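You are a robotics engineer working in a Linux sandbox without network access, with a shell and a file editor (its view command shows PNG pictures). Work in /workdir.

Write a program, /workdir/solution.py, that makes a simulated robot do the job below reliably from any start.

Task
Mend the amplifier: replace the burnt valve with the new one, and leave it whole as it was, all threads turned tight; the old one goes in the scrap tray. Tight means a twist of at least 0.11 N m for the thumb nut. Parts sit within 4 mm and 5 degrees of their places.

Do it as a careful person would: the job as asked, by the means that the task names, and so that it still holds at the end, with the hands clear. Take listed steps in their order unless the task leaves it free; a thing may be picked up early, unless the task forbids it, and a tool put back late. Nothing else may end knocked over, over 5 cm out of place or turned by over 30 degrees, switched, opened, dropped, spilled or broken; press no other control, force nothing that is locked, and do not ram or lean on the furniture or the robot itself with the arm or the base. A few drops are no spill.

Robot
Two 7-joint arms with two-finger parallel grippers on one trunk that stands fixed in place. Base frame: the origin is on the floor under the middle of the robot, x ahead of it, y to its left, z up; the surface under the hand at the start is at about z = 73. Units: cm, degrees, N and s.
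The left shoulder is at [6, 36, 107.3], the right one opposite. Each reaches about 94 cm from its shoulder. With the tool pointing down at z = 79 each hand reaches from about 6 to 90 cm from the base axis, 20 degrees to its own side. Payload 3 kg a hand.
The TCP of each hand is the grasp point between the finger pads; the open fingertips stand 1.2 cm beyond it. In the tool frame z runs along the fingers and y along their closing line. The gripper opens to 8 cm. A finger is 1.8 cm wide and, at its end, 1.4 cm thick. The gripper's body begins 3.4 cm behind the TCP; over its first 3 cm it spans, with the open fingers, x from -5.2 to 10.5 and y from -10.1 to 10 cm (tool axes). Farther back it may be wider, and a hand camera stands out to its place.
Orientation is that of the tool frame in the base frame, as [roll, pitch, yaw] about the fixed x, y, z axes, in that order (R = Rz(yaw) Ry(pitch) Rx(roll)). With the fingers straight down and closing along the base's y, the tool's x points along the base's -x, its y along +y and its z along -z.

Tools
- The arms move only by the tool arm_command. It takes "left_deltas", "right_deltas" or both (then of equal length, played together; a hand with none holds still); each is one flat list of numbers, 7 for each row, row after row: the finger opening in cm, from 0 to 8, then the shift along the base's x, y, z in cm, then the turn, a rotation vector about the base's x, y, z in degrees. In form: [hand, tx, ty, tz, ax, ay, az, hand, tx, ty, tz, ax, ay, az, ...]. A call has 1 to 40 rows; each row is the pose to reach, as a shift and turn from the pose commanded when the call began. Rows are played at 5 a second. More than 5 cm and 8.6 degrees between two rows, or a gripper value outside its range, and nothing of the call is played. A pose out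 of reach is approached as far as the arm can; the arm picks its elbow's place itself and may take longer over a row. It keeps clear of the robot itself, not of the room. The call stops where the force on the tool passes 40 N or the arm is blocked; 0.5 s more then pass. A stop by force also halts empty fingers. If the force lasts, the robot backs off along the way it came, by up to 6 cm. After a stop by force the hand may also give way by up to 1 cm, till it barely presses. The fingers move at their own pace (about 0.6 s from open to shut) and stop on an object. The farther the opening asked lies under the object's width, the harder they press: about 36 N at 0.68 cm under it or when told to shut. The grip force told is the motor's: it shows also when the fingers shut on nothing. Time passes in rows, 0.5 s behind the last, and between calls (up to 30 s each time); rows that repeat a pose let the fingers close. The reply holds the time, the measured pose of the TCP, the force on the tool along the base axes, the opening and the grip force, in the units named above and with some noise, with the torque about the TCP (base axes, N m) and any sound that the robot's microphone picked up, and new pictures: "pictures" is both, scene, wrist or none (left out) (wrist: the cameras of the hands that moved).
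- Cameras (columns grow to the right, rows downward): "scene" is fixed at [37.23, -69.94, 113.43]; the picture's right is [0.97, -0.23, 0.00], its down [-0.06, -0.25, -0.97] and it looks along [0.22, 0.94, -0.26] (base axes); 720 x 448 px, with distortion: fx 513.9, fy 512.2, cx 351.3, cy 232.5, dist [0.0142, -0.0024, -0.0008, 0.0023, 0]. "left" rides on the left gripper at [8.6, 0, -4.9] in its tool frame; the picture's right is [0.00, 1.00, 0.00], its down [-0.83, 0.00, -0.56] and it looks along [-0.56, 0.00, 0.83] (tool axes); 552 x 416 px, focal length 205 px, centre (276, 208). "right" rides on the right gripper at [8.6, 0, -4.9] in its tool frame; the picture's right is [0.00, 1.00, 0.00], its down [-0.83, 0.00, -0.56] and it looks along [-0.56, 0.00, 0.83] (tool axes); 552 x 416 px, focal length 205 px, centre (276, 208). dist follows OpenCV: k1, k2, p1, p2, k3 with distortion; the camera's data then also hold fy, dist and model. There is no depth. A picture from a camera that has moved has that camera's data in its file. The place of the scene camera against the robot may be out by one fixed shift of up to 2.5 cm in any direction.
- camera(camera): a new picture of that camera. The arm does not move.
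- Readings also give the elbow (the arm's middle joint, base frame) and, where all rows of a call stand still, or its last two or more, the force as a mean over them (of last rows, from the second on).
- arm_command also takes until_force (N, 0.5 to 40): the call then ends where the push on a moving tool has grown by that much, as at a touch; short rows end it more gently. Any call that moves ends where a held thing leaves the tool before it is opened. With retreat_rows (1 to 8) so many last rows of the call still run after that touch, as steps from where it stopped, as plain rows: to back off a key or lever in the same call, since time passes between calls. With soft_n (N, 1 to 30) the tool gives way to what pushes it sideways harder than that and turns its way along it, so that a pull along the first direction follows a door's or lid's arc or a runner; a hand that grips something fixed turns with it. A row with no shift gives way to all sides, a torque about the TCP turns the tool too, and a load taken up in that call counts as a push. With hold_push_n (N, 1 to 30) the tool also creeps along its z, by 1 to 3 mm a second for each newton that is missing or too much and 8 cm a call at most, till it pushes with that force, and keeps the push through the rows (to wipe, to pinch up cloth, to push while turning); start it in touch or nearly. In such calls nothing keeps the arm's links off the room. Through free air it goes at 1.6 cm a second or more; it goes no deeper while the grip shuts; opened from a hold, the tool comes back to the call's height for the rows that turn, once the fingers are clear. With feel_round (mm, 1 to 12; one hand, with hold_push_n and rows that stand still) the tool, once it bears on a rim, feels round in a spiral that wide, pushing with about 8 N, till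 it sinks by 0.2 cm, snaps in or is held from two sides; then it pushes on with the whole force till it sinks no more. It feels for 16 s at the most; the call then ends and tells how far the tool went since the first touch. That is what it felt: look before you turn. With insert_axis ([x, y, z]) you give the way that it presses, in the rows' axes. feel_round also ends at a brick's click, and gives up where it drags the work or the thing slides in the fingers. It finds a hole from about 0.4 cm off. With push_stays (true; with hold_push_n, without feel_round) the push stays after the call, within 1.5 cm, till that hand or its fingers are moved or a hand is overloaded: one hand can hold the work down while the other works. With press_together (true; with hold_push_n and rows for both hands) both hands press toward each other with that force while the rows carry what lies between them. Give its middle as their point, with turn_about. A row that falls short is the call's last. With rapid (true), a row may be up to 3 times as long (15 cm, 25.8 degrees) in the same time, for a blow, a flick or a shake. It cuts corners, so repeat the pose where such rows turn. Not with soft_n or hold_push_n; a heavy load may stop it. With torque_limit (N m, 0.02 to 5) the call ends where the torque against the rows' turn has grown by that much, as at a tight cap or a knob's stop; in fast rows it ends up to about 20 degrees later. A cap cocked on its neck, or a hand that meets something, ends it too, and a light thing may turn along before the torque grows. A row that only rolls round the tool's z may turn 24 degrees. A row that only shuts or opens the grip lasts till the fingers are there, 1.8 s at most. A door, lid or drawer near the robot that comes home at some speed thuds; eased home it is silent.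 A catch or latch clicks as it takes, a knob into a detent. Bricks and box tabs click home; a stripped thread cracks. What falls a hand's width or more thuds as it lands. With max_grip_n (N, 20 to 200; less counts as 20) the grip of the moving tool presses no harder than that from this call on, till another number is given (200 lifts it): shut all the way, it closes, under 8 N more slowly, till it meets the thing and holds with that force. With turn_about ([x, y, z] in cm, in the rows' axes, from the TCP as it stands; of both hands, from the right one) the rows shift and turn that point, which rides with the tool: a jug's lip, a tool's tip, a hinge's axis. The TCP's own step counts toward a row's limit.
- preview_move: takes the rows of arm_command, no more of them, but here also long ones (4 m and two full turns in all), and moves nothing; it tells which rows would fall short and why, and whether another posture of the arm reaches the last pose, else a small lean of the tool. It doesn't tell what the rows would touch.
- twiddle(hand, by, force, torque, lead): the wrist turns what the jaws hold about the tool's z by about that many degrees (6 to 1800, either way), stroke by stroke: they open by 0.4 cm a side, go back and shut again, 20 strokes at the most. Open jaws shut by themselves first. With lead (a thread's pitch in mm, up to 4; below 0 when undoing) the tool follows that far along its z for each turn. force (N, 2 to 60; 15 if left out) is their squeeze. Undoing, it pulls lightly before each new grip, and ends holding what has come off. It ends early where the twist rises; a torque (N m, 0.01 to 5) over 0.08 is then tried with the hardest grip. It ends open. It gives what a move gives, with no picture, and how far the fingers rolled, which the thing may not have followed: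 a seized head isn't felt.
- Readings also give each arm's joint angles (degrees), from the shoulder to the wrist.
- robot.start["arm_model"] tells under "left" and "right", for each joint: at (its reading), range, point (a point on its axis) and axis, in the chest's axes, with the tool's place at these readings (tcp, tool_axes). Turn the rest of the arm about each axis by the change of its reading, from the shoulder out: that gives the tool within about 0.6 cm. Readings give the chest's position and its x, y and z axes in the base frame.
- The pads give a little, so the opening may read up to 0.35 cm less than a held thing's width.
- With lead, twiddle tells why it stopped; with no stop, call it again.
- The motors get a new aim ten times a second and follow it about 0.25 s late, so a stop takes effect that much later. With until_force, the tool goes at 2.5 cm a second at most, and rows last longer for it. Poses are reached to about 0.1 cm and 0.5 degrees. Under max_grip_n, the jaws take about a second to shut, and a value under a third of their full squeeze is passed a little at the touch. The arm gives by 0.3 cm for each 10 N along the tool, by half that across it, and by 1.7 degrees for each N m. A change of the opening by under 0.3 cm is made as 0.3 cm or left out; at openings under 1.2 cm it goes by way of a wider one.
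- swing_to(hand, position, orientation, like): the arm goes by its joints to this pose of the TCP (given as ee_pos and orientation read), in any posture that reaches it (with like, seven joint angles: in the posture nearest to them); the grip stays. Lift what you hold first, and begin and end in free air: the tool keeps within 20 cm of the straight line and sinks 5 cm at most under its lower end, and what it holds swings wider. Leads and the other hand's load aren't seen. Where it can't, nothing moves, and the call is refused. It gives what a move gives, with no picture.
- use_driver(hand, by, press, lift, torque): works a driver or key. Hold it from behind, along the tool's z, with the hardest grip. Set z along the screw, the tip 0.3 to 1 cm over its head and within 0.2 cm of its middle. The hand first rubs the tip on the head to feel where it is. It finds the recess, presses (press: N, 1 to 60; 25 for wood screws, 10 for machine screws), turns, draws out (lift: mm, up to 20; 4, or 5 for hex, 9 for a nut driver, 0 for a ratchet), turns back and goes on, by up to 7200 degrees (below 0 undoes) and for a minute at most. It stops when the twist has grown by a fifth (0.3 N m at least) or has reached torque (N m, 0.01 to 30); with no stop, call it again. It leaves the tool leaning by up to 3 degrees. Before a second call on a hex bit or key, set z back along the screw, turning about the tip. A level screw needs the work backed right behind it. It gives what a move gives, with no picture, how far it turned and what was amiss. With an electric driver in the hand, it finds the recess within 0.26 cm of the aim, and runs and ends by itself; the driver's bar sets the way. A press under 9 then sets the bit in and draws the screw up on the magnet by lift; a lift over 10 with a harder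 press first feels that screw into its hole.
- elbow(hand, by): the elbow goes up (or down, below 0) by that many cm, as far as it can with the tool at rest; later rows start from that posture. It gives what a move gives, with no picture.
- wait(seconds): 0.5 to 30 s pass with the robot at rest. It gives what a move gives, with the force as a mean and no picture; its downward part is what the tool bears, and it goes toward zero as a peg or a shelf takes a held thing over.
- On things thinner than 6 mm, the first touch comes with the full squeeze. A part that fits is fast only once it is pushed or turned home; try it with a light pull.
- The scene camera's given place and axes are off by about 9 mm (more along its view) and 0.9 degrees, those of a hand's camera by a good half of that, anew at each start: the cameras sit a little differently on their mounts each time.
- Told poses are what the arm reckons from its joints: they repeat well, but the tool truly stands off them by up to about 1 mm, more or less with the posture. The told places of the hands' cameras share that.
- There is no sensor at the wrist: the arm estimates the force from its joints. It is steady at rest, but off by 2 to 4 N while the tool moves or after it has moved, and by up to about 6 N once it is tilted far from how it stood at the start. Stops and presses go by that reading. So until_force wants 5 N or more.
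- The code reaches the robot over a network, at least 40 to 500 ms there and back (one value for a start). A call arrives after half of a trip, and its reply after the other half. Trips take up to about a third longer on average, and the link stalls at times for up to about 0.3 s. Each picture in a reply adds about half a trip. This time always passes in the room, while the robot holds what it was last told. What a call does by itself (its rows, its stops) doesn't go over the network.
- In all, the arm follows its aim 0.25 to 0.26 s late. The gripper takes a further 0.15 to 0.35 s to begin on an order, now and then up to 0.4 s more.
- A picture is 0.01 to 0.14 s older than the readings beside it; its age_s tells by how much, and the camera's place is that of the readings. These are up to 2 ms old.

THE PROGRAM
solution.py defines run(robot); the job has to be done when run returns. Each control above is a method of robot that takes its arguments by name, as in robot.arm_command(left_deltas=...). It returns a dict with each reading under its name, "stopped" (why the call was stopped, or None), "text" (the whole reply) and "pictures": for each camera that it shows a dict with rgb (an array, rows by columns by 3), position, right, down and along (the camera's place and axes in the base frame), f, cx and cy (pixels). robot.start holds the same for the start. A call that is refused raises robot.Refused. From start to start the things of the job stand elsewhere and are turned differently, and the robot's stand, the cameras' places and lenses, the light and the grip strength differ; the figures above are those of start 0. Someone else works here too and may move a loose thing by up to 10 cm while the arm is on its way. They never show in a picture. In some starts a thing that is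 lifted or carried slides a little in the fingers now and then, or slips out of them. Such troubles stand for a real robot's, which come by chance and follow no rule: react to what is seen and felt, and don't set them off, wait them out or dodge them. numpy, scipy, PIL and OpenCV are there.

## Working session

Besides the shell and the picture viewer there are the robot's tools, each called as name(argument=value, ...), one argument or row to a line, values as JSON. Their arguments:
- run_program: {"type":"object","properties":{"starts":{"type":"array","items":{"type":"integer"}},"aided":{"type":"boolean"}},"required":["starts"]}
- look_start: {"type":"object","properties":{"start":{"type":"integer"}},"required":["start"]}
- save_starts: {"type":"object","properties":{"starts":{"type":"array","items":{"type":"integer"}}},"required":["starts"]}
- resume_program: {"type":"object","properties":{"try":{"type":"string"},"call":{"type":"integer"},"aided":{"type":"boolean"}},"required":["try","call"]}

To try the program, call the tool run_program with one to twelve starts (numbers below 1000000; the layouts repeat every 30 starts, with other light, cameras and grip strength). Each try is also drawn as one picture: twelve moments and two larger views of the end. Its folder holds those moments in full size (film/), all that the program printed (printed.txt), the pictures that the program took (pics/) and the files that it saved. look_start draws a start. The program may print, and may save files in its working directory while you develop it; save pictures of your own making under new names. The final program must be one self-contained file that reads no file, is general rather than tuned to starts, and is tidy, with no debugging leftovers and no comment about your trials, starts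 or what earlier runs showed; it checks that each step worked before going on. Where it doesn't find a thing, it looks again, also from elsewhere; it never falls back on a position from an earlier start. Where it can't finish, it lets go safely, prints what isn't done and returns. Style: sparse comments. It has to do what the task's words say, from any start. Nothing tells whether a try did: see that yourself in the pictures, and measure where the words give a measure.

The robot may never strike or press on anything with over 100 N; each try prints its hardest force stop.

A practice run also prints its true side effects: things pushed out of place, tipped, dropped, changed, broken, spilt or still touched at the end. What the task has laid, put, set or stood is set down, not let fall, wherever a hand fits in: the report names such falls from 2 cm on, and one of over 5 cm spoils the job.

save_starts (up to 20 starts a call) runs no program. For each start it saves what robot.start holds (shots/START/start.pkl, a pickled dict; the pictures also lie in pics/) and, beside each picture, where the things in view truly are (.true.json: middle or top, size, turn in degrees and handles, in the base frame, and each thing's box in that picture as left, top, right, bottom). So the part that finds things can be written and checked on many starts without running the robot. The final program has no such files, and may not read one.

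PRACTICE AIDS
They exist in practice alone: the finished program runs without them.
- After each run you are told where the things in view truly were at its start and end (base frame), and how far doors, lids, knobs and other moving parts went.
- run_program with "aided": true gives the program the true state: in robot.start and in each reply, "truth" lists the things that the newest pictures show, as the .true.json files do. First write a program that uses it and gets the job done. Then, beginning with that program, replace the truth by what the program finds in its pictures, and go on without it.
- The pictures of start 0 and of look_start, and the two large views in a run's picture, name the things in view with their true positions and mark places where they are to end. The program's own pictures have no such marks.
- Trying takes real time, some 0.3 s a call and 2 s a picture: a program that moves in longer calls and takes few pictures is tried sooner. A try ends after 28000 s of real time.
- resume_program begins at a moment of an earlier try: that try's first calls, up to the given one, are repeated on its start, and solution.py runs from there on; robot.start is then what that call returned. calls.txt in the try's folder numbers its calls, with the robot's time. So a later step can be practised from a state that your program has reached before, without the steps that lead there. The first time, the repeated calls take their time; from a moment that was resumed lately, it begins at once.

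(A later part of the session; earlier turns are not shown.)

```bash
cd /workdir && cat src/arm.py src/core.py src/room.py
```

```text
# The arms

def way_out(rot):
    return UP if rot[2, 2] < -0.96 else -rot[:, 2]


class Arm:
    def __init__(self, robot, side):
        self.robot, self.side = robot, side
        self.sign = 1 if side == "left" else -1
        self.shoulder = np.array([6, 36 * self.sign])
        self.amp, self.load, self.sounds = None, None, ""
        picture = self.read(robot.start, anew=True)["pictures"][side]
        self.opening = min(self.gap, 8.0)
        self.mount = np.concatenate([camera_axes(picture) @ (picture["position"] - self.pos), np.zeros(3)])

    def read(self, reply, anew=False):
        self.pos = np.array(reply[self.side + "_ee_pos"], float)
        self.rot = Rotation.from_euler("xyz", reply[self.side + "_orientation"], degrees=True).as_matrix()
        self.gap, self.joints = reply[self.side + "_finger_gap"], reply[self.side + "_joint angles"]
        self.sounds += "".join(line for line in reply["text"].splitlines() if line.startswith("heard"))
        if anew:
            self.aim, self.aim_rot = self.pos, self.rot
        return reply

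    @property
    def pose(self):
        return frame(self.pos, self.rot)

    def bearing(self, pos):
        return heading(pos[:2] - self.shoulder)

    def facing(self, pos, roll):
        """The upright hand whose last joint stands at about this angle."""
        return upright(self.bearing(pos) + self.sign * roll)

    def strain(self, pos, rot):
        """How awkward a pose is: about 1 where the arm no longer reaches it."""
        wrist = pos - 20 * rot[:, 2] - level(self.shoulder, 107.3)
        forearm = (wrist / norm(wrist) - np.sqrt(max(0, 1 - wrist @ wrist / 82 ** 2)) * UP) @ rot
        roll, bend = wrap(self.sign * heading(-forearm) + 45) - 45, heading((forearm[2], norm(forearm[:2])))
        reach, spare = norm(wrist[:2]), 35 * norm(rot[:2, 2])
        return (0.1 * max(0, roll - 100 + spare, -170 + spare - roll) + 0.001 * abs(roll + 30)
                + 0.05 * max(0, 32 - bend) + 0.2 * max(0, reach - 76) + 0.02 * max(0, 42 - reach)
                + 0.1 * max(0, -self.sign * self.bearing(pos) - 56))

    def effort(self, grasp, pose, obstacles):
        room = clearance(obstacles, carry(pose, hand(grasp.opening)))
        return grasp.cost + self.strain(*split(pose)) + 1.5 * (room < 0.1) - min(room, 0.7)

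    def ranked(self, grasps, pose_of, obstacles, tried=()):
        """The grasps in order of their ease and of the room they leave; those tried in vain come later."""
        def cost(grasp):
            pose = pose_of(grasp)
            return self.effort(grasp, pose, obstacles) + 0.6 * sum(not differ(pose, other, 0.9, 15) for other in tried)

        return sorted(grasps, key=cost)

    def deltas(self, poses):
        rows = []
        for opening, pos, rot in poses:
            turn = Rotation.from_matrix(rot @ self.aim_rot.T).as_rotvec(degrees=True)
            rows += [float(x) for x in (opening, *(pos - self.aim), *turn)]
        return {self.side + "_deltas": rows}

    def reaches(self, pos, rot):
        rows = self.path(level(pos, ABOVE), rot, 4.0)[::-2][::-1] + [(self.opening, pos, rot)]
        return "every row is in reach" in self.robot.preview_move(**self.deltas(rows))["text"]

    def play(self, poses, **options):
        reply = self.robot.arm_command(**self.deltas(poses), pictures="none", **options)
        self.opening, self.aim, self.aim_rot = poses[-1]
        self.read(reply, anew=bool(reply["stopped"]) or "hold_push_n" in options)
        if self.load and (self.gap < self.load.grasp.width - 0.6 or "left the" in (reply["stopped"] or "")):
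            part, self.load = self.load.part, None
            part.near, part.astray = self.pos, True
            raise Setback(f"the {part.name} slipped out of the fingers")
        return reply

    def path(self, pos, rot, step):
        """Rows to a pose, rolling the way that keeps the wrist within its range."""
        rel = self.aim_rot.T @ rot
        quat = Rotation.from_matrix(rel).as_quat()
        roll = np.degrees(2 * np.arctan2(quat[2], quat[3]))
        wrist = self.joints[6] - self.sign * (self.bearing(pos) - self.bearing(self.pos))
        roll = min(roll + 360.0 * np.arange(-2, 3), key=lambda r: abs(wrist - self.sign * r + 45) + 0.1 * abs(r))
        swing = Rotation.from_matrix(rel @ spin(UP, -roll)).as_rotvec()
        shift, tilt = pos - self.aim, np.degrees(norm(swing))
        per_row = 20 if tilt < 0.01 and norm(shift) < 0.001 else 8
        n = max(1, int(np.ceil(max(norm(shift) / step, np.hypot(tilt, roll) / per_row))))
        return [(self.opening, self.aim + shift * t,
                 self.aim_rot @ Rotation.from_rotvec(swing * t).as_matrix() @ spin(UP, roll * t))
                for t in np.arange(1, n + 1) / n]

    def move(self, pos, rot=None, step=None, **options):
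        """Go straight to a pose; tells whether something stopped it."""
        step = step or (2.5 if self.load else 4.0)
        rows = self.path(np.array(pos, float), self.aim_rot if rot is None else rot, step)
        rows.append(rows[-1])
        return any(self.play(rows[k:k + 40], **options)["stopped"] for k in range(0, len(rows), 40))

    def go(self, pos, rot=None, step=None):
        """A move through free air, which has to arrive."""
        rot = self.aim_rot if rot is None else rot
        for slack in ((0.4, 1.6), (0.8, 4)):
            if self.move(pos, rot, step):
                break
            if not differ(self.pose, frame(pos, rot), *slack):
                return
            self.aim, self.aim_rot = self.pos, self.rot
        raise Setback(f"the {self.side} hand did not get where it was sent")

    def body(self):
        """Points on the hand and its load, in the tool's frame."""
        return np.vstack([hand(self.gap)] + ([carry(self.load.pose, self.load.part.body)] if self.load else []))

    def rise(self, *rots):
        """Up till the hand and its load clear everything on the bench, also in these attitudes."""
        z = max(ABOVE, *(92.5 - (self.body() @ rot[2]).min() for rot in (self.aim_rot, *rots)))
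        if self.aim[2] < z - 0.2:
            self.go(level(self.aim, z), step=2.0 if self.load else 3.0)
        return z

    def travel(self, pos, rot, opening=None):
        over = max(self.rise(rot), pos[2])
        if opening and not self.load:
            self.opening = opening
        self.go(level(pos, over), rot)
        if pos[2] < over:
            self.go(pos)

    def hover(self, place, z, rot=None):
        """Bring the camera over a place, or beside it if the hand is turned, as far as the arm reaches."""
        out = level(place + (5 * X if rot is None else 3 * rot[:, 0]), 0) - level(self.shoulder, 0)
        out *= np.clip(norm(out), 40, 75) / norm(out)
        self.travel(level(self.shoulder, z) + out, upright(0) if rot is None else rot, 8.0)

    def trim(self):
        """Take out the sideways error that a move has left."""
        error = level(self.aim - self.pos, 0)
        if norm(error) > 0.05:
            self.go(self.aim + error)

    def touch(self, z, force=7.0, step=0.25):
        """Sink to z or to the first touch; gives the height of the touch, or None."""
        return self.pos[2] if self.move(level(self.aim, z), step=step, until_force=force) else None

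    def reach(self, shift):
        goal = self.aim + shift
        if self.move(goal, step=0.45, until_force=7) and (goal - self.pos) @ shift > 0.25 * norm(shift):
            raise Setback("the fingers met something on their way in")

    def reach_down(self, z):
        self.reach((z - self.aim[2]) * UP)

    def grip(self, load):
        self.play([(max(0.0, load.grasp.width - 1.3), self.aim, self.aim_rot)] * 3)
        if not -0.3 < self.gap - load.grasp.width < 0.3 + load.grasp.askew:
            self.release(load.grasp.opening)
            raise Setback(f"the fingers did not get hold of the {load.part.name}")
        self.load = load

    def release(self, opening):
        self.load = None
        self.play([(opening, self.aim, self.aim_rot)] * 2)

    def peel_off(self):
        """Let go of a standing valve with a little twist, since its glass may cling to a pad."""
        self.release(4.3)
        self.play([(4.3, self.aim, self.aim_rot @ spin(UP, roll)) for roll in (6, 12, 12, 0, -12, -12, 0, 0)])

    def strokes(self, count, way, axis):
        """Turn a nut off (way 1) or on (way -1) in wide wrist strokes that follow its thread."""
        rolls = np.linspace(-130, 100, 11)[::way * self.sign]
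        heights = np.clip(self.aim[2] + way * 0.051 * np.linspace(0, count, 10 * count + 1), 90.3, 90.82)
        for k in range(count):
            zs = heights[10 * k:10 * k + 11]
            rows = [(1.1 if way > 0 else 1.45, level(axis, z), self.facing(axis, q)) for z, q in zip(zs, rolls)]
            rows.append(rows[-1])
            if k < count - 1:
                rows += [(2.8, level(axis, zs[-1]), self.facing(axis, q)) for q in (*rolls[::-1], rolls[0])]
            if self.play(rows)["stopped"]:
                raise Setback("the hand was stopped while turning a nut")

    def firm_stroke(self, axis):
        """One more stroke that tightens a nut; tells whether the twist rose well past what counts as tight."""
        self.release(2.8)
        self.go(level(axis, 90.3), self.stroke_start(-1, axis))
        self.play([(1.1, self.aim, self.aim_rot)] * 3)
        rows = [(1.1, self.aim, self.aim_rot @ spin(UP, roll)) for roll in np.arange(7, 225, 7)]
        return "torque" in (self.play(rows, torque_limit=0.25)["stopped"] or "")

    def tighten(self, axis):
        """Firm strokes till two in a row have met the stop; tells whether they have."""
        stops = 0
        for _ in range(6):
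            stops = stops + 1 if self.firm_stroke(axis) else 0
            if stops == 2 or self.gap < 1.6:
                break
        return stops == 2

    def stroke_start(self, way, axis):
        return self.facing(axis, -130 if way * self.sign > 0 else 100)

    def look(self):
        return View(self.robot.camera(camera=self.side)["pictures"][self.side], self.pos, self.mount)

    def contorted(self):
        """Whether elbow or wrist have swung far from the posture that the camera was calibrated in."""
        return abs(self.joints[2] - self.joints[0]) > 90 or abs(self.joints[4]) > 110

    def rest(self):
        pos = np.array([45, 46.0 * self.sign, 108])
        with suppress(Setback):
            if norm(self.aim - pos) > 1:
                self.travel(pos, upright(0), 8.0)
        with suppress(Setback):
            if self.pos[2] < 105:
                self.go(level(self.pos, 108), self.rot)
        if norm(self.pos - pos) > 1 or self.contorted():
            self.read(self.robot.swing_to(hand=self.side, position=list(pos), orientation=[180, 0, 180],
                                          like=[-20, -25, 5, 140, 0, 60, -15]), anew=True)
"""Replace the amplifier's burnt valve: strip it, swap the valve, rebuild it. Lengths in cm, angles in degrees."""
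from collections import namedtuple
from contextlib import suppress
from itertools import product
from operator import attrgetter, itemgetter

import cv2
import numpy as np
from numpy.linalg import inv, norm
from scipy.optimize import least_squares
from scipy.spatial.transform import Rotation

BENCH, TRAY_FLOOR, CHASSIS, PLATE, ABOVE = 73.0, 73.4, 79.3, 88.9, 96.0
X, Y, UP = np.eye(3)


class Setback(Exception):
    """A step went wrong and may be tried again."""


# Geometry

def spin(axis, degrees):
    return Rotation.from_rotvec(np.radians(degrees) * np.asarray(axis, float)).as_matrix()


def upright(yaw):
    """Fingers down; at yaw 0 they close along y and the camera is on the robot's side."""
    return spin(UP, yaw) @ np.diag([-1.0, 1.0, -1.0])


def heading(v):
    return float(np.degrees(np.arctan2(v[1], v[0])))


def wrap(angle, period=360):
    return (angle + period / 2) % period - period / 2


def level(point, z):
    return np.array([point[0], point[1], z], float)


def apart(a, b):
    return float(np.hypot(a[0] - b[0], a[1] - b[1]))


def frame(pos, rot=np.eye(3)):
    pose = np.eye(4)
    pose[:3, :3], pose[:3, 3] = rot, pos
    return pose


def split(pose):
    return pose[:3, 3], pose[:3, :3]


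def carry(pose, points):
    return points @ pose[:3, :3].T + pose[:3, 3]


def differ(a, b, cm, degrees):
    shift, turn = split(inv(a) @ b)
    return norm(shift) > cm or Rotation.from_matrix(turn).magnitude() > np.radians(degrees)


def grid(xs, ys, zs):
    return np.stack(np.meshgrid(xs, ys, zs, indexing="ij"), -1).reshape(-1, 3).astype(float)


def circle(radius, *heights, n=24):
    a = np.linspace(0, 2 * np.pi, n, endpoint=False)
    return np.vstack([np.column_stack([radius * np.cos(a), radius * np.sin(a), np.full(n, z)]) for z in heights])


def corners(hx, hy, *heights):
    return grid((-hx, hx), (-hy, hy), heights)


def border(hx, hy, z):
    along = np.linspace(-0.8, 0.8, 4)
    return np.vstack([grid(hx * along, (-hy, hy), [z]), grid((-hx, hx), hy * along, [z])])


def box_edges(half, centre):
    """Points along the edges of a box, and the normals of the two faces that meet at each."""
    rows = [(centre + half * (s * one + t * two + k * along), s * one, t * two)
            for along, one, two in ((X, Y, UP), (Y, UP, X), (UP, X, Y)) for s, t in product((1, -1), repeat=2)
            for k in np.linspace(-0.85, 0.85, int(half @ along / 5) + 4)]
    return np.array(rows).transpose(1, 0, 2)


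def slab(xs, ys, z):
    return grid(*(np.linspace(lo, hi, int((hi - lo) / 0.7) + 2) for lo, hi in (xs, ys)), [z])


def around(centres, *points):
    return (centres[:, None] + np.vstack(points)).reshape(-1, 3)


class Place:
    """A position and yaw on the bench."""

    def __init__(self, xy, yaw=0.0):
        self.xy, self.yaw = np.array(xy[:2], float), float(yaw)

    @classmethod
    def of(cls, pose):
        return cls(pose[:2, 3], heading(pose[:, 0]))

    def pose(self, z=0.0):
        return frame(level(self.xy, z), spin(UP, self.yaw))

    def at(self, dx=0.0, dy=0.0, z=0.0):
        return carry(self.pose(), np.array([dx, dy, z]))

    def local(self, points):
        return carry(inv(self.pose()), points)


# Room for the hand

HAND = np.vstack([slab((-3.1, 3.1), (-10.2, 10.2), -3.4), slab((-3.1, 3.1), (-10.2, 10.2), -9.0),
                  slab((-5.2, -3.1), (-2, 2), -4.5), slab((3.1, 11), (-1.6, 1.6), -4.2),
                  *(slab((-5.5, 5.5), (-5.5, 5.5), z)[::3] for z in (-12, -18, -24))])


def hand(opening):
    finger = np.vstack([slab((-0.9, 0.9), (opening / 2, opening / 2 + thick), z)
                        for z, thick in ((1.2, 1.4), (0.2, 1.45), (-0.8, 1.5), (-1.8, 2.0), (-2.8, 2.5))])
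    return np.vstack([HAND, finger, finger * [1, -1, 1]])


def clearance(obstacles, points):
    if points[:, 2].min() < BENCH:
        return -1.0
    return min((obstacle.distance(points).min() for obstacle in obstacles), default=np.inf)


def crowding(obstacles, points, shift):
    """How much the points rub against obstacles when they are shifted."""
    swept = around(np.outer(np.linspace(0.2, 1, 5), shift), points)
    return 40 * sum((0.5 - obstacle.distance(swept)).clip(0).mean() for obstacle in obstacles)


class Block:
    """An upright box that stands on the bench."""

    def __init__(self, place, xs, ys, top):
        self.place, self.top = place, top
        self.mid, self.half = np.mean([xs, ys], 1), np.ptp([xs, ys], axis=1) / 2

    def distance(self, points):
        p = self.place.local(points)
        out = np.column_stack([np.abs(p[:, :2] - self.mid) - self.half, p[:, 2] - self.top])
        return norm(np.maximum(out, 0), axis=1) + np.minimum(out.max(1), 0)


class Clutter:
    """All that no view shows as bare bench: surely in the way up to LOW, and perhaps up to TOP."""
    CELL, CELLS, LOW, TOP, MARGIN = 0.15, 400, BENCH + 1.9, BENCH + 3.3, 0.0

    def __init__(self, views, but=None, where=None):
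        span = self.CELL * (np.arange(self.CELLS) - self.CELLS / 2)
        cells = level(np.mean([view.origin for view in views], 0), BENCH) + grid(span, span, [0])
        free = np.any([view.shows("bench", cells) > 0.5 for view in views], 0)
        if but is not None:
            free |= np.all([view.covers(but, cells) for view in views], 0)
        if where:
            free |= ~where(cells)
        free = cv2.morphologyEx(np.uint8(free).reshape(self.CELLS, -1), cv2.MORPH_CLOSE, np.ones((3, 3), np.uint8))
        self.corner = cells[0, :2]
        outside, inside = (cv2.distanceTransform(mask, cv2.DIST_L2, 5) for mask in (free, 1 - free))
        self.room = (outside - 0.5 * inside) * self.CELL

    def distance(self, points):
        i, j = np.clip(((points[:, :2] - self.corner) / self.CELL).round().astype(int), 0, self.CELLS - 1).T
        gap = np.hypot(self.room[i, j].clip(0), (points[:, 2] - self.TOP).clip(0))
        return np.where(points[:, 2] > self.LOW, gap.clip(0.2), self.room[i, j] - self.MARGIN)


class TallClutter(Clutter):
    LOW, TOP, MARGIN = 95.0, 95.0, 0.6
```

```bash
cd /workdir && sed -n 1,420p src/job.py
```

```text
# The job

TRIES, BACK = 20, 15.5
LOOKOUTS = ((-14, -10), (-14, 14), (4, -24), (4, 24), (-10, -42), (-10, 44), (16, -10), (16, 12), (-28, -16), (-28, 16),
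            (14, -36), (14, 38))
FALL_LOOKOUTS = ((0, 14), (4, 42), (-16, 20), (-12, -12), (8, -18))
MEETING = np.array([45, 0, 102.0])
SIDE_GRIP, SIDEWAYS = MEETING - 4.4 * UP, spin(X, 90) @ upright(90)
PROBES = np.vstack([np.zeros(3), circle(0.25, 0, n=4), circle(0.5, 0, n=8)])


class Job:
    def __init__(self, robot):
        self.robot = robot
        self.left, self.right = Arm(robot, "left"), Arm(robot, "right")
        self.nuts = [Part("thumb nut", ANY_NUT, NUT_BODY, self.left if y > 0 else self.right, (x, y, 0, PLATE),
                          (-13.8 + x, 2.55 * y), sure=0.85) for x, y, _ in sorted(STUDS, key=lambda stud: -stud[1])]
        self.cage = Part("valve cage", CAGE, CAGE_BODY, self.left, (0, 0, -90, 79.2), (-1, 29),
                         (-90, -45, 0, 45), sure=0.55, lookout=106, tumbled=TumbledCage)
        self.damper = Part("valve damper", DAMPER, DAMPER_BODY, self.left, (0, -1.7, -90, 86.5), (-14, 32),
                           (0, -90), sure=0.7, tumbled=TumbledDamper)
        self.burnt = Part("burnt valve", BURNT, VALVE_BODY, self.right, parking=(-17, -14))
        self.valve = Part("new valve", VALVE, VALVE_BODY, self.right, parking=(-17, -14))
        self.tray = Part("scrap tray", TRAY, None, self.right, parking=(6, -20))
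        self.socket, self.decoys = None, []

    def steps(self):
        return [("find the amplifier with the left hand", self.calibrate, self.left),
                ("find the amplifier with the right hand", self.calibrate, self.right),
                *[("take a thumb nut off", self.take_off, nut) for nut in self.nuts[::-1]],
                ("take the cage off", self.take_off, self.cage),
                ("take the damper off", self.take_off, self.damper),
                ("put the burnt valve in the scrap tray", self.scrap, self.burnt),
                ("plug the new valve in", self.plug_in, self.valve),
                ("put the damper back", self.put_back, self.damper),
                ("put the cage back", self.put_back, self.cage),
                *[("turn a thumb nut tight", self.screw_on, nut) for nut in self.nuts]]

    def attempt(self, step, *what):
        for tried in range(TRIES):
            try:
                if tried:
                    self.settle()
                for part in (self.cage, self.damper):
                    if part.astray and step not in (self.finish, self.let_go):
                        self.recover(part)
                step(*what)
                return True
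            except (Setback, self.robot.Refused) as trouble:
                print(f"Setback: {trouble}")
        return False

    def settle(self):
        """Let things come to rest, and get both hands empty and clear."""
        reply = self.robot.wait(seconds=3)
        for arm in (self.left, self.right):
            arm.read(reply, anew=True)
            if not arm.load:
                arm.release(min(8.0, max(arm.opening, arm.gap + 1.0)))
                arm.rise()
        for arm in (self.right, self.left):
            if arm.load:
                self.put_aside(arm)

    def finish(self):
        self.settle()
        self.left.rest()
        self.right.rest()

    def let_go(self):
        """Set down whatever a hand still holds, right where it is."""
        for arm in (self.left, self.right):
            if load := arm.load:
                arm.touch(BENCH + 1.3)
                arm.release(load.grasp.opening)
        self.finish()

    def other(self, arm):
        return self.right if arm is self.left else self.left

    def use(self, arm):
        self.other(arm).rest()
        if arm.contorted() and not arm.load:
            arm.rest()
        return arm

    # Finding things

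    def rough_amp(self, arm):
        for y in (9, -8, 26):
            self.use(arm).travel(np.array([52, y, 110.0]), upright(0), 8.0)
            place, alike = search(arm.look(), WHOLE_AMP, [62, 5, 0], 35, 0.8, np.arange(-24, 25, 4.0))
            if alike > 0.65:
                return place
        raise Setback("the amplifier is not to be seen")

    def calibrate(self, arm):
        """Work out the amplifier's place and the camera's mounting from the nuts, seen from several sides."""
        amp = self.rough_amp(arm)
        middle = amp.at(0, 6 * arm.sign, 98)
        poses = [(amp.at(-14, y * arm.sign, 106), upright(0)) for y in (26, 10)]
        sights = []
        for pos, rot in poses + [(middle, arm.facing(middle, roll)) for roll in (95, 20, -55, -130)]:
            self.use(arm).travel(pos, rot, 8.0)
            view = arm.look()
            sights += [(view, stud, pixel) for stud in STUDS
                       if (pixel := nut_pixel(view, amp.at(*stud[:2], 90.2))) is not None]

        def misses(n):
            out = [0.6 * (n[:6] - arm.mount), [5 * (n[9] - 90.2)]]
            for view, stud, pixel in sights:
                view.remount(n[:6])
                out.append(view.project(Place(n[6:8], n[8]).at(*stud[:2], n[9])) - pixel)
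            return np.concatenate(out)

        solved = least_squares(misses, [*arm.mount, *amp.xy, amp.yaw, 90.2], loss="soft_l1", f_scale=0.4)
        if len(sights) < 9 or np.median(np.abs(solved.fun[7:])) > 0.5:
            raise Setback("the thumb nuts were not seen well enough")
        arm.mount, arm.amp = solved.x[:6], Place(solved.x[6:8], solved.x[8])

    def check_amp(self, arm):
        """Look whether the amplifier has moved, and follow it; gives the view."""
        amp = arm.amp
        self.use(arm).travel(amp.at(0, 0, 97), upright(amp.yaw), 8.0)
        view = arm.look()
        marks = stud_marks(self.nuts, self.cage.fitted)
        place, alike = search(view, marks, amp.at(), 1.0, 0.15, amp.yaw + np.arange(-3, 3.1))
        if alike < 0.45:
            rough, _ = search(view, CAGED_AMP if self.cage.fitted else OPEN_AMP, amp.at(), 13, 0.6,
                              amp.yaw + np.arange(-45, 46, 3.0))
            place, alike = search(view, marks, rough.at(), 2.0, 0.15, rough.yaw + np.arange(-6, 6.1))
        if alike < 0.35:
            raise Setback("the amplifier's studs are not to be seen")
        if differ(amp.pose(), place.pose(), 0.3, 1.5):
            for each in (self.left, self.right):
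                each.amp = Place.of(place.pose() @ inv(amp.pose()) @ each.amp.pose())
            return self.check_amp(arm)
        return view

    def blocks(self, arm, part):
        """The tall things that the hand has to clear while it handles a part."""
        amp = arm.amp
        blocks = [Block(amp, (-5.7, 10.8), (-12.6, 12.6), CHASSIS), Block(amp, (-7.5, -5), (-12.6, 12.6), 77.6),
                  Block(amp, (-1.5, 1.5), (-6.1, 2.7), 87.7), Block(amp, (4, 10), (-9.5, 9.5), 87)]
        blocks += [Block(Place(amp.at(*nut.seat[:2])), (-half, half), (-half, half), 90.2)
                   for nut in self.nuts for half in [1.0 if nut.fitted else 0.3]]
        if self.cage.fitted:
            blocks += [Block(amp, (-4, 4), (-10, 10), PLATE), Block(amp, (-0.6, 0.6), (-4.5, 4.5), 91.9)]
        elif part is not self.cage and self.cage.berth:
            blocks.append(cage_block(self.cage.berth))
        return blocks

    def surroundings(self, arm, views, part, seen):
        """The blocks and all that the views show on the bench besides the part; what stands at its back may be tall."""
        but, blocks, cage = carry(seen.pose, part.body) if seen else None, self.blocks(arm, part), self.cage
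        if part is not cage and cage.berth and not cage.fitted:
            parked = (CAGE.spot(view, cage.berth.xy, 12) for view in views[:3])
            blocks += [cage_block(each.place) for each in parked if each and each.share > cage.sure]
        return blocks + [Clutter(views, but), TallClutter(views, but, lambda cells: arm.amp.local(cells)[:, 0] > BACK)]

    def in_the_way(self, arm, views, part, seen):
        """The surroundings of a part that is to be picked up, with the scrap tray in its true shape."""
        tray = max(filter(None, (TRAY.spot(view, seen.pos, 14) for view in views[:3])), key=SHARE, default=None)
        if tray and seen.floor == TRAY_FLOOR:
            return self.blocks(arm, part) + tray_walls(tray.place, 9)
        return self.surroundings(arm, views, part, seen) + ([tray_block(tray.place)] if tray else [])

    def spot(self, arm, view, part, centre, radius):
        """The best sighting of a part on any of the surfaces it may rest on, or None."""
        others = [arm.amp.at(*nut.seat[:2], 89.8) if nut.fitted else nut.near for nut in self.nuts if nut is not part]
        studs = carry(arm.amp.pose(), around(STUDS, grid([0], [0], range(80, 91))))

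        def on(floor):
            def allowed(centres):
                x, y, _ = arm.amp.local(centres).T
                on_plate, on_amp = (abs(x) < 4) & (abs(y) < 10), (abs(x - 2.55) < 8.3) & (abs(y) < 12.6)
                ok = {BENCH: ~on_amp, CHASSIS: on_amp & ~(on_plate & self.cage.fitted)}.get(floor, on_plate)
                if part not in self.nuts:
                    return ok & (x < BACK + 2)
                ok &= (x < BACK) | (view.shows("bench", centres[:, None] + circle(2, 0, n=8)).mean(1) > 0.45)
                return (ok & ~view.in_line(centres, others + self.decoys, 1.6)
                        & ~view.in_line(centres, studs if floor < PLATE else (), 0.8))
            return allowed

        floors = [BENCH] + [CHASSIS] * (part in self.nuts) + ([part.seat[3]] if part.seat else [])
        sightings = (part.spot(view, centre, radius, floor, on(floor)) for floor in floors)
        seen = max(filter(None, sightings), key=SHARE, default=None)
        if seen and seen.floor == BENCH and part is not self.tray and (tray := TRAY.spot(view, seen.pos, 7)):
            if tray_block(tray.place).distance(seen.pos[None]) < -0.5:
                return part.spot(view, seen.pos, 1.5, TRAY_FLOOR) or seen
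        return seen

    def arm_for(self, part, place):
        arms = [part.arm] + [self.other(part.arm)] * (part is not self.tray)
        return self.use(min(arms, key=lambda arm: max(arm.strain(place, arm.facing(place, -30)), 0.35)))

    def close_in(self, part, place):
        """Look at a place and follow a sighting till it lies below; gives the arm, its views and the sighting."""
        earlier = far = None
        for _ in range(3):
            arm = self.arm_for(part, place)
            arm.hover(place, max(part.lookout, 102 if arm.amp.local(place)[0] > 11 else 0))
            view = arm.look()
            seen = self.spot(arm, view, part, place, 2.5)
            if not seen or seen.share < part.sure:
                if part in self.nuts and far and far.share >= part.sure:  # glare can hide a nut from above
                    return arm, [earlier, view], far
                seen = max(filter(None, (seen, self.spot(arm, view, part, place, 24))), key=SHARE, default=None)
            if not seen:
                break
            if apart(seen.pos, place) < 6:
                return arm, [view], seen
            earlier, far, place = view, seen, seen.pos
        return None

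    def find(self, part):
        """Look round till a part is seen for sure, or else take the best of the doubtful sightings."""
        amp, doubtful = part.arm.amp, []
        first = amp.at(*part.seat[:2]) if part.fitted else amp.at(*part.parking) if part.near is None else part.near
        for place in [first] + sorted((amp.at(*xy) for xy in LOOKOUTS), key=lambda place: apart(place, first)):
            found = self.close_in(part, place)
            if found and found[2].share >= part.sure:
                break
            doubtful += [found[2]] if found else []
        else:
            found = doubtful and self.close_in(part, max(doubtful, key=SHARE).pos)
        if not found:
            self.decoys, part.astray = [], True
            raise Setback(f"the {part.name} is not to be found")
        part.near, part.yaw = found[2].pos, found[2].place.yaw
        if part in self.nuts and norm(part.near - amp.at(*part.seat[:2], 89.9)) < 0.8:
            part.fitted = True
            raise Setback("a thumb nut is on its stud after all")
        return found

    def find_fallen(self, part):
        """Look from three sides at one place after another till the cage or the damper is seen, in any attitude."""
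        amp, found = part.arm.amp, []
        places = [amp.at() if part.near is None else part.near, *(amp.at(*xy) for xy in FALL_LOOKOUTS)]
        for _ in range(len(places) + 2):
            place = places.pop(0)
            arm, views = self.arm_for(part, place), []
            for roll in (-120, 80, -20):
                arm.hover(place, max(part.lookout, 102), arm.facing(place, roll))
                views.append(arm.look())
            seen = part.spot_anyhow(views, place, 24)
            if seen.share > 0.55 and apart(seen.pos, place) > 10:
                places.insert(0, seen.pos)
            elif seen.share > 0.55:
                found.append((arm, views, seen))
            if not places or found and found[-1][2].share > 0.7:
                break
        if not found:
            raise Setback(f"the {part.name} is not to be found")
        arm, views, seen = max(found, key=lambda each: each[2].share)
        part.near, part.yaw = seen.pos, seen.place.yaw
        return self.use(arm), views, seen

    # Picking up and laying down

    def inspect(self, arm, views, rough, obstacles):
        """Look at a nut from more sides to make sure of it and to tell which way up it rests."""
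        def above(grasp):
            return frame(8 * UP) @ rough.hand_pose(grasp)

        self.decoys.append(rough.pos)
        sides = arm.ranked(NUT.grasps, above, obstacles)
        for looks in range(1, 5):
            side, pose = sides[0], above(sides[0])
            sides = [other for other in sides if differ(other.pose, side.pose, 3, 55)]
            while clearance(obstacles, carry(pose, hand(side.opening))) < 0.2:
                pose = frame(UP) @ pose
            arm.travel(*split(pose), side.opening)
            views.append(arm.look())
            seen = triangulate(views, rough)
            clear = [view for view in views if shows_nut(view, seen.pos)]
            if looks > 1 and len(clear) > 1:
                self.decoys.pop()
                return resting_nut(clear, seen)
        raise Setback("what looked like a thumb nut is not one, or has moved")

    def plan_grasp(self, part, arm, views, seen):
        """The best grasp that there is room and reach for, and the sighting that it belongs to."""
        if part in self.nuts:
            seen = self.inspect(arm, views, seen, self.in_the_way(arm, views, part, seen))
        obstacles = self.in_the_way(arm, views, part, seen) if seen.floor < CHASSIS - 1 or part in self.nuts else []
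        low = carry(seen.pose, part.body)[:, 2].max() < 81.8
        worth_trying = 0 if low and len(part.tried) > 1 else 12
        for grasp in arm.ranked(seen.look.grasps, seen.hand_pose, obstacles, part.tried)[:worth_trying]:
            pose = seen.hand_pose(grasp)
            if clearance(obstacles, carry(pose, hand(grasp.opening))) > -0.3 and arm.reaches(*split(pose)):
                part.tried.append(pose)
                if not grasp.weak:
                    return seen, grasp
                self.slide_clear(part, arm, seen, grasp, obstacles)
                break
        else:
            if low:
                part.tried = []
                self.drag_clear(part, arm, seen, obstacles)
        raise Setback(f"the {part.name} lay where no hand could grasp it")

    def escapes(self, part, arm, seen, obstacles):
        """Shifts along the bench, each with what it costs to bring a part there and to grasp it."""
        footprint = carry(seen.pose, part.body) * [1, 1, 0] + BENCH * UP
        grasps = sorted(seen.look.grasps, key=attrgetter("cost"))[:30]
        for shift in np.vstack([circle(far, 0, n=12) for far in (2, 4, 8, 12)]):
            if (seen.pos + shift)[0] > 39:
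                effort = min(arm.effort(grasp, frame(shift) @ seen.hand_pose(grasp), obstacles) for grasp in grasps)
                yield effort + 0.02 * norm(shift) + crowding(obstacles, footprint, shift), shift

    def slide_clear(self, part, arm, seen, grasp, obstacles):
        """Pinch a valve that only the fingertips reach, and slide it to where it can be grasped."""
        (pos, rot), skew = split(seen.hand_pose(grasp)), wrap(heading(grasp.pose[:, 1]) - 90, 180)
        ways = []
        for turn in (0, -15, 15, -30, 30):
            turned = frame(pos, spin(UP, skew + turn)) @ frame(-pos) @ seen.place.pose()
            fingers = carry(frame(pos, spin(UP, turn) @ rot), hand(grasp.width))
            for cost, shift in self.escapes(part, arm, seen._replace(place=Place.of(turned)), obstacles):
                blocked = clearance(obstacles, around(np.outer(np.linspace(0, 1, 8), shift), fingers)) < 0
                ways.append((cost + 0.004 * abs(turn) + 5 * blocked, turn, shift))
        _, turn, shift = min(ways, key=itemgetter(0))
        self.close_on(arm, part, seen, grasp)
        arm.load = None
        arm.move(arm.aim + shift / 12, spin(UP, turn) @ arm.aim_rot, step=0.1, until_force=30)
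        for _ in range(2):  # the pinch may ride up on the glass, which ends a move but still draws the valve along
            arm.move(level(pos + shift, arm.aim[2]), step=0.4, until_force=30)
        arm.release(grasp.opening)
        part.near, part.tried = seen.pos + shift, []

    def drag_clear(self, part, arm, seen, obstacles):
        """Press on a part with shut fingers and draw it to where it can be grasped."""
        body = carry(seen.pose, part.body)
        top = level((body.min(0) + body.max(0)) / 2, body[:, 2].max() + 1.2)
        _, shift = min(self.escapes(part, arm, seen, obstacles), key=itemgetter(0))

        def awkward(pose):
            points, (pos, rot) = carry(pose, hand(0)), split(pose)
            room = min(clearance(obstacles, points), 0.6)
            return 10 * crowding(obstacles, points, shift) + arm.strain(pos, rot) + apart(pos, top) - 3 * room

        sides = grid((0, -0.5, 0.5), (0, -0.5, 0.5, -1, 1), [0])
        poses = [frame(top, upright(yaw)) @ frame(side) for side in sides for yaw in range(0, 360, 15)]
        poses = [pose for pose in poses if clearance(obstacles, carry(pose, HAND)) > 0]
        if not poses:
            return
        pos, rot = split(min(poses, key=awkward))
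        self.use(arm).travel(pos + 2.5 * UP, rot, 0.1)
        if abs((arm.touch(top[2] - 0.6) or 0) - top[2]) < 0.4:
            arm.go(arm.aim - 0.15 * UP)
            arm.move(arm.aim + shift, step=0.4, until_force=20)
            part.near = seen.pos + shift
        arm.go(arm.aim + 2 * UP)

    def close_on(self, arm, part, seen, grasp):
        """Come up to a part, looking twice more on the way, and grip it."""
        pos, rot = split(seen.hand_pose(grasp))
        back = 3.5 * way_out(rot)
        self.use(arm).travel(pos + back + 3.5 * UP, rot, grasp.opening)
        if closer := seen.again(arm.look()):
            pos, rot = split(closer.hand_pose(grasp))
            arm.go(pos + back, rot, 2.0)
        if not closer or not closer.again(arm.look()):
            raise Setback(f"the {part.name} is no longer where it was seen")
        arm.trim()
        arm.reach(pos - level(pos + back, arm.aim[2]))
        arm.grip(Load(part, seen.look, grasp))

    def pick(self, part, found, aside=False):
        """Take a part that has been found; tells whether its own arm now holds it the way it is fitted."""
        arm = found[0]
        seen, grasp = self.plan_grasp(part, *found)
        load, ready = Load(part, seen.look, grasp), arm is part.arm and grasp.handy and not aside
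        berth = (seen.place if seen.floor == BENCH else part.berth) if ready else self.free_place(arm, load, seen)
        self.close_on(arm, part, seen, grasp)
        part.fitted, part.berth, part.tried = False, berth, []
        arm.go(arm.aim + 2.5 * UP, step=0.7)
        return ready

    def fetch(self, part):
        """Get a part into its own arm's fingers the way it is fitted, laying it out anew where that is needed."""
        for _ in range(6):
            found = self.find(part)
            if self.pick(part, found):
                return found[0]
            self.put_aside(found[0])
        raise Setback(f"the {part.name} could not be laid out for a good grasp")

    def convey(self, arm, pos, rot):
        """Carry the load to a pose, no higher than the things on the way demand."""
        self.use(arm)
        rows = [(None, arm.aim, arm.aim_rot)] + arm.path(pos, rot, 2.0)
        swept = np.vstack([carry(frame(level(at, 0), turn), arm.body()) for _, at, turn in rows])
        blocks = self.blocks(arm, arm.load.part) + [
            Block(arm.amp, (-200, 200), (-200, 200), 76.3 if apart(pos, arm.aim) < 30 else 82),
            Block(arm.amp, (-4, 4), (-10, 10), 90.2), Block(arm.amp, (BACK + 3, 200), (-200, 200), 95)]
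        over = max(pos[2], arm.aim[2], *(block.top + 0.8 - swept[near, 2].min() for block in blocks
                                         if (near := block.distance(swept * [1, 1, 0]) < 1.0).any()))
        for goal, turn in ((level(arm.aim, over), arm.aim_rot), (level(pos, over), rot), (pos, rot)):
            if differ(frame(goal, turn), frame(arm.aim, arm.aim_rot), 0.05, 0.2):
                arm.go(goal, turn)

    def via_side(self, arm, rot):
        """Take a nut up or down beside the amplifier, where it would fall far from the bench's edges."""
        self.convey(arm, arm.amp.at(2.6, 22.5 * arm.sign, 78.8), rot)

    def check_hold(self, arm, view):
        """See whether the load has slid in the fingers, and follow it; tells whether it has."""
        load = arm.load
        seen = load.look.held(view, arm.pose @ load.pose)
        slid = seen is not None and differ(seen, arm.pose @ load.pose, *load.look.slack)
        if slid:
            load.pose = inv(arm.pose) @ seen
        return slid

    def free_place(self, arm, load, seen=None):
        """The bare stretch of bench nearest to a part's parking place where it can be laid and taken again."""
        part = load.part
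```

```bash
cd /workdir && sed -n 420,800p src/job.py
```

```text
        part = load.part
        tipping = [grasp for grasp in load.look.grasps if load.grasp.cost and not (grasp.cost or grasp.handy)]
        for xy in (part.parking, *LOOKOUTS[:4]):
            wish = arm.amp.at(*xy, BENCH)
            self.use(arm).hover(wish, part.lookout)
            obstacles = self.surroundings(arm, [arm.look()], part, seen)
            span = np.arange(-15, 15.1, 1.5)
            options = [(0.05 * apart(centre, wish) + 0.02 * k, Place(centre, yaw))
                       for centre in wish + grid(span, span, [0]) for k, yaw in enumerate(part.yaws)
                       if centre[0] > 39 and apart(centre, part.arm.shoulder) < 72]
            least, best = 1.8, None
            for cost, place in sorted(options, key=lambda option: option[0]):
                if cost > least:
                    break
                pose = load.laid_at(place)
                pos, rot = load.hand_for(pose)
                cost += arm.strain(pos, rot) + 0.2 * sum(not differ(place.pose(), old, 3, 30) for old in part.laid)
                if cost > least or clearance(obstacles, carry(pose, part.body) * [1, 1, 0] + BENCH * UP) < 2.8:
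                    continue
                cost += min((part.arm.effort(grasp, place.pose(BENCH) @ grasp.pose, obstacles) + 0.7
                             for grasp in tipping), default=part.arm.strain(place.at(), upright(place.yaw)))
                if cost < least and clearance(obstacles, carry(frame(pos, rot), HAND)) > 0.6 and arm.reaches(pos, rot):
                    least, best = cost, place
            if best:
                part.laid.append(best.pose())
                return best
        raise Setback(f"there is no room to lay the {part.name} down")

    def put_aside(self, arm):
        part = arm.load.part
        if arm is self.left and arm.load.look is STANDING_VALVE:
            arm = self.pass_to_right()
        load = arm.load
        berth = part.berth or self.free_place(arm, load)
        part.berth = berth if part is self.cage else None
        pos, rot = load.hand_for(load.laid_at(berth))
        if part in self.nuts and arm.aim[2] > PLATE:
            self.via_side(arm, arm.aim_rot)
        self.convey(arm, pos + 4.5 * UP, rot)
        touched = arm.touch(pos[2] - 0.8, step=0.3)
        if touched is not None and touched > pos[2] + 1.2:
            part.berth = Place(berth.xy + [-2, 3], berth.yaw) if part is self.cage else None
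            raise Setback(f"the {part.name} met something on its way down")
        arm.release(load.grasp.opening)
        part.berth, part.near, part.yaw = berth, berth.at(z=BENCH + 1), berth.yaw
        arm.go(arm.aim + 4 * way_out(rot), step=1.2)

    def recover(self, part):
        """Find the cage or the damper after a mishap, and lay it out on the bench unless it stands well."""
        found = arm, _, seen = self.find_fallen(part)
        part.fitted = seen.floor != BENCH
        if seen.look is not CAGE and not part.fitted:
            self.pick(part, found, aside=True)
            if part is self.cage:
                arm.go(level(arm.aim, max(arm.aim[2], 88)), step=1.0)
                self.check_hold(arm, arm.look())
            self.put_aside(arm)
        elif not part.fitted:
            part.berth = seen.place
        part.astray = False

    # Stripping and rebuilding

    def take_off(self, part):
        arm = part.arm
        if part.fitted and part in self.nuts:
            part.berth = self.free_place(arm, Load(part, NUT))
            self.unscrew(part)
        else:
            if part.fitted:
                self.check_amp(arm)
            found = arm, _, seen = self.find(part)
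            if seen.floor == BENCH and seen.share >= part.sure:
                part.fitted = False
                return
            self.pick(part, found, aside=True)
        self.put_aside(arm)

    def unscrew(self, nut):
        arm, load = nut.arm, Load(nut, NUT)
        self.check_amp(arm)
        axis = arm.amp.at(*nut.seat[:2])
        arm.travel(level(axis, 92), arm.stroke_start(1, axis), 2.8)
        nut.fitted, nut.near = False, level(axis, PLATE + 1)
        arm.trim()
        arm.reach_down(90.3)
        arm.strokes(11, 1, axis)
        arm.release(2.8)
        arm.go(arm.aim, upright(nut.berth.yaw))
        arm.grip(load)
        if arm.touch(arm.aim[2] + 1.5, 8.0, 0.3) is not None:
            arm.release(2.8)
            raise Setback("a thumb nut is still on its thread")

    def put_back(self, part):
        """Lower the damper or the cage on to its seat, probing round where it stands on something."""
        view = self.check_amp(part.arm)
        if part.fitted and part.at_home(self.find(part)[2]):
            return
        if part is self.cage and not part.fitted and not self.damper.at_home(self.damper.home().again(view)):
            self.put_back(self.damper)
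        arm, home = self.fetch(part), part.home()
        pos, rot = arm.load.hand_for(home.pose)
        self.convey(arm, level(pos, 91 + pos[2] - home.floor), rot)
        self.check_hold(arm, arm.look())
        pos, rot = arm.load.hand_for(home.pose)
        arm.go(level(pos, arm.aim[2]), rot)
        arm.trim()
        for offset in PROBES:
            arm.go(level(pos + offset, arm.aim[2]))
            touched = arm.touch(pos[2] - 0.7, step=0.4)
            if touched is None or touched < pos[2] + 0.3:
                break
            arm.go(level(arm.aim, touched + 0.7))
        if touched is None or touched > pos[2] + 0.3:
            if touched and part is self.damper:  # its hollows may face up
                self.turn_over()
            raise Setback(f"the {part.name} did not find its seat")
        arm.release(arm.load.grasp.opening)
        part.fitted, part.yaw = True, home.place.yaw
        arm.go(arm.aim + 7 * UP, step=1.5)
        if not part.at_home(home.again(arm.look())):
            part.astray = True
            raise Setback(f"the {part.name} does not sit in its place")

    def screw_on(self, nut):
        arm = nut.arm
        self.check_amp(arm)
        axis = arm.amp.at(*nut.seat[:2])
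        if nut.fitted:
            arm.travel(level(axis, 92), arm.stroke_start(-1, axis), 2.8)
            arm.reach_down(90.72)
        else:
            axis = self.set_on_stud(self.fetch(nut), axis)
        arm.strokes(9, -1, axis)
        tight = arm.tighten(axis)
        nut.fitted = arm.gap > 1.6
        arm.release(2.8)
        if not nut.fitted:
            raise Setback("a thumb nut is not on its stud")
        arm.go(level(axis, 92.4), step=1.5)
        arm.release(0.0)
        if all((arm.touch(91.3, step=0.2) or 0) > 91.7 for _ in range(2)):
            self.take_off(nut)
            raise Setback("a thumb nut has not run down its stud")
        arm.rise()
        if not tight:
            raise Setback("a thumb nut does not feel tight")

    def set_on_stud(self, arm, axis):
        """Set the held nut on its stud; gives the stud's place as seen from close by."""
        nut = arm.load.part
        rot = arm.aim_rot if arm.strain(axis, arm.aim_rot) < 0.3 else arm.facing(axis, -30)
        if arm.aim[2] < PLATE:
            self.via_side(arm, rot)
        self.convey(arm, level(axis, 92.9), rot)
        view = arm.look()
        if self.check_hold(arm, view):
            raise Setback("a thumb nut has slid in the fingers")
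        place, _ = search(view, stud_marks([nut], True), arm.amp.at(), 0.5, 0.1, [arm.amp.yaw])
        found, share = fit(view, lambda n: [level(n, 0) + STUD_END], place.at(*nut.seat[:2])[:2], np.ones(2), ["olive"])
        if share > 0.6 and 0.1 < apart(found, axis) < 0.7:
            axis = level(found, 0)
        arm.go(level(axis, 92))
        arm.trim()
        touched = arm.touch(90.45, step=0.15)
        if touched is not None and touched > 91.05:
            arm.play([(arm.opening, arm.aim, arm.aim_rot)] * 3, hold_push_n=8, feel_round=3)
            touched = arm.pos[2]
        if touched is None or touched > 91.05:
            raise Setback("a thumb nut did not find its stud")
        arm.release(2.8)
        nut.fitted, nut.near = True, level(axis, PLATE + 1)
        arm.go(level(axis, 90.72))
        arm.go(arm.aim, arm.stroke_start(-1, axis))
        return axis

    # From hand to hand: the left holds from above, the right from the side

    def right_takes(self, load):
        side = self.right
        side.opening = load.grasp.opening + 0.7
        side.go(SIDE_GRIP - 12 * Y, SIDEWAYS)
        side.go(SIDE_GRIP - 5 * Y, step=2.0)
        if side.move(SIDE_GRIP, step=0.5, until_force=8):
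            raise Setback(f"the right hand met the {load.part.name} too early")
        side.grip(load)

    def left_takes(self, load, pos, rot):
        top, opening = self.left, load.grasp.opening + 0.2
        try:
            top.travel(pos + 7 * UP, rot, opening)
            top.go(pos + 3.8 * UP)
            top.reach_down(pos[2])
            top.grip(load)
            self.right.release(opening)
        finally:
            if not top.load:
                top.go(pos + 7 * UP, step=1.5)
                top.rest()

    def part_hands(self):
        self.right.go(SIDE_GRIP - 9 * Y, step=1.5)
        self.right.go(SIDE_GRIP - 28 * Y, upright(90))

    def pass_to_right(self):
        top, valve = self.left, self.left.load.part
        self.use(top).travel(MEETING, upright(0))
        try:
            self.right_takes(Load(valve, valve.look))
            top.peel_off()
            top.go(MEETING + 7 * UP, step=1.5)
            top.rest()
        finally:
            self.part_hands()
        return self.right

    def pass_to_left(self):
        side = self.right
        side.travel(SIDE_GRIP - 12 * Y, upright(90))
        side.go(SIDE_GRIP - 6 * Y, SIDEWAYS)
        side.go(SIDE_GRIP)
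        try:
            self.left_takes(Load(side.load.part, STANDING_VALVE), MEETING, upright(0))
        finally:
            self.part_hands()
        side.rest()

    def turn_over(self):
        """The right hand takes the damper by its end, rolls it over and gives it back."""
        top, load = self.left, self.left.load
        pos, rot = load.hand_for(frame(SIDE_GRIP + [0, 4, 0.75], spin(UP, -90)))
        self.use(top).travel(pos, rot)
        try:
            self.right_takes(Load(load.part, DAMPER, BY_ITS_END))
            top.release(load.grasp.opening)
            top.go(pos + [0, 3, 7], step=1.5)
            self.right.go(SIDE_GRIP, SIDEWAYS @ spin(UP, 180))
            self.left_takes(load, pos, rot)
        finally:
            self.part_hands()

    # The valves

    def socket_taken(self):
        """Look whether a valve stands in the burnt one's socket, which is first told by that valve's milky cap."""
        view, amp = self.check_amp(self.left), self.left.amp
        if self.socket is None:
            caps = {y: view.sample(view.rgb.mean(2), view.project(amp.at(0, y, 87.5) + VALVE_CAP)) for y in SOCKETS}
            milky = [y for y, cap in caps.items() if np.ptp(np.percentile(cap, (10, 90))) < 0.3 * np.median(cap)]
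            if len(milky) != 1:
                raise Setback("the burnt valve cannot be told from the sound one")
            self.socket = milky[0]
        return view.shows("black", amp.at(0, self.socket) + VALVE_FOOT).mean() > 0.55

    def unplug(self, burnt):
        arm = self.left
        arm.travel(arm.amp.at(0, self.socket, 90), upright(arm.amp.yaw - 90), 4.4)
        arm.trim()
        arm.reach_down(85.55)
        arm.grip(Load(burnt, STANDING_VALVE))
        if arm.move(level(arm.aim, 88), step=0.3):
            arm.release(4.4)
            raise Setback("the burnt valve does not come out")
        arm.rise()

    def scrap(self, burnt):
        if self.socket_taken():
            self.unplug(burnt)
            self.pass_to_right()
        elif self.scrapped():
            return
        else:
            self.fetch(burnt)
        arm, _, tray = self.find(self.tray)
        obstacles, opening = tray_walls(tray.place, 0.3) + self.blocks(arm, burnt), arm.load.grasp.width + 0.8

        def laid(way):
            flip, skew, roll, dx, dy, lift = way
            return tray.place.pose(75 + lift) @ frame([dx, dy, 0], spin(UP, flip + skew) @ spin(X, roll) @ LYING)

        def merit(way):
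            pos, rot = arm.load.hand_for(laid(way))
            room = clearance(obstacles, carry(frame(pos, rot), hand(opening)))
            return min(room, 0.6) - np.abs(way) @ [0, 0.004, 0.008, 0.05, 0.02, 0.2] - arm.strain(pos, rot)

        ways = product((0, 180), (0, -10, 10), (0, -10, 10), (0, -1, 1), (0, -0.5, 0.5), (0, 0.6, 1.2))
        pose = laid(max(ways, key=merit))
        pos, rot = arm.load.hand_for(pose)
        arm.travel(pos + 4.5 * UP, rot)
        if not tray.again(arm.look().cut_off(carry(arm.pose @ arm.load.pose, burnt.body))):
            raise Setback("the scrap tray is no longer where it was seen")
        touched = arm.touch(pos[2] - 0.3, step=0.3)
        if touched is not None and touched > pos[2] + 1.0:
            raise Setback("the burnt valve met the tray's rim")
        arm.release(opening)
        burnt.near = pose[:3, 3]
        arm.go(pos + 5 * UP, step=1.2)
        if not self.scrapped():
            raise Setback("the burnt valve is not seen in the tray")

    def scrapped(self):
        _, (view,), tray = self.find(self.tray)
        yaws = tray.place.yaw + np.add.outer((0, 180), np.arange(-40, 41, 10)).ravel()
        return search(view, BURNT.marks[:2], level(tray.pos, 75), 2, 0.5, yaws)[1] > 0.68

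    def plug_in(self, valve):
        arm, taken = self.left, self.socket_taken()
        axis, rot = arm.amp.at(0, self.socket), upright(arm.amp.yaw - 90)
        if not taken:
            self.fetch(valve)
            self.pass_to_left()
            arm.travel(level(axis, 89), rot)
            arm.trim()
            self.find_socket(arm, axis)
            arm.release(4.4)
            valve.near = axis
            arm.go(level(axis, arm.aim[2]))
        else:
            arm.travel(level(axis, 90), rot, 4.4)
        arm.reach_down(85.7)
        arm.grip(Load(valve, STANDING_VALVE))
        self.press_home(arm, axis)

    def press_home(self, arm, axis):
        """Push the held valve down till it snaps in, let go, and feel where its top stands."""
        load, arm.load, arm.sounds = arm.load, None, ""
        for force in (25, 36):
            if "snap" not in arm.sounds:
                arm.move(level(arm.aim, 83.7), step=0.15, until_force=force)
                arm.go(level(arm.aim, 85.6))
        arm.peel_off()
        arm.go(level(axis, 91), step=1.5)
        arm.release(0.0)
        if arm.gap > 2:
            arm.load = load
            raise Setback("the new valve came out again with the fingers")
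        top = arm.touch(88.2, step=0.2)
        if top is not None and "snap" not in arm.sounds.rpartition("pop")[2]:
            arm.move(level(axis, 87), step=0.15, until_force=36)
        arm.go(level(axis, 91))
        if top is None or top > 89 and "snap" not in arm.sounds.rpartition("pop")[2]:
            raise Setback("the new valve has not snapped home")

    def find_socket(self, arm, axis):
        """Probe with the held valve till its spigot drops into the socket."""
        heights = []
        for offset in PROBES:
            arm.go(level(axis + offset, arm.aim[2]))
            heights.append(arm.touch(85.0))
            if heights[-1] is None:
                raise Setback("the new valve did not meet its socket")
            if heights[-1] < max(86.2, max(heights) - 0.6):
                return
            arm.go(level(arm.aim, heights[-1] + 1.4))
            if heights[-1] > heights[0] + 0.6:
                arm.go(level(axis, arm.aim[2]))
                arm.touch(85.0)
                return
        raise Setback("the new valve did not find its socket")


def run(robot):
    job = Job(robot)
    steps = job.steps()
    while steps and job.attempt(*steps[0][1:]):
        del steps[0]
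    clear = job.attempt(job.finish) or job.attempt(job.let_go)
    undone = [name for name, *_ in steps] + ["get the hands empty and clear"] * (not clear)
    print("Not done: " + "; ".join(undone) if undone else "The amplifier is mended.")
```

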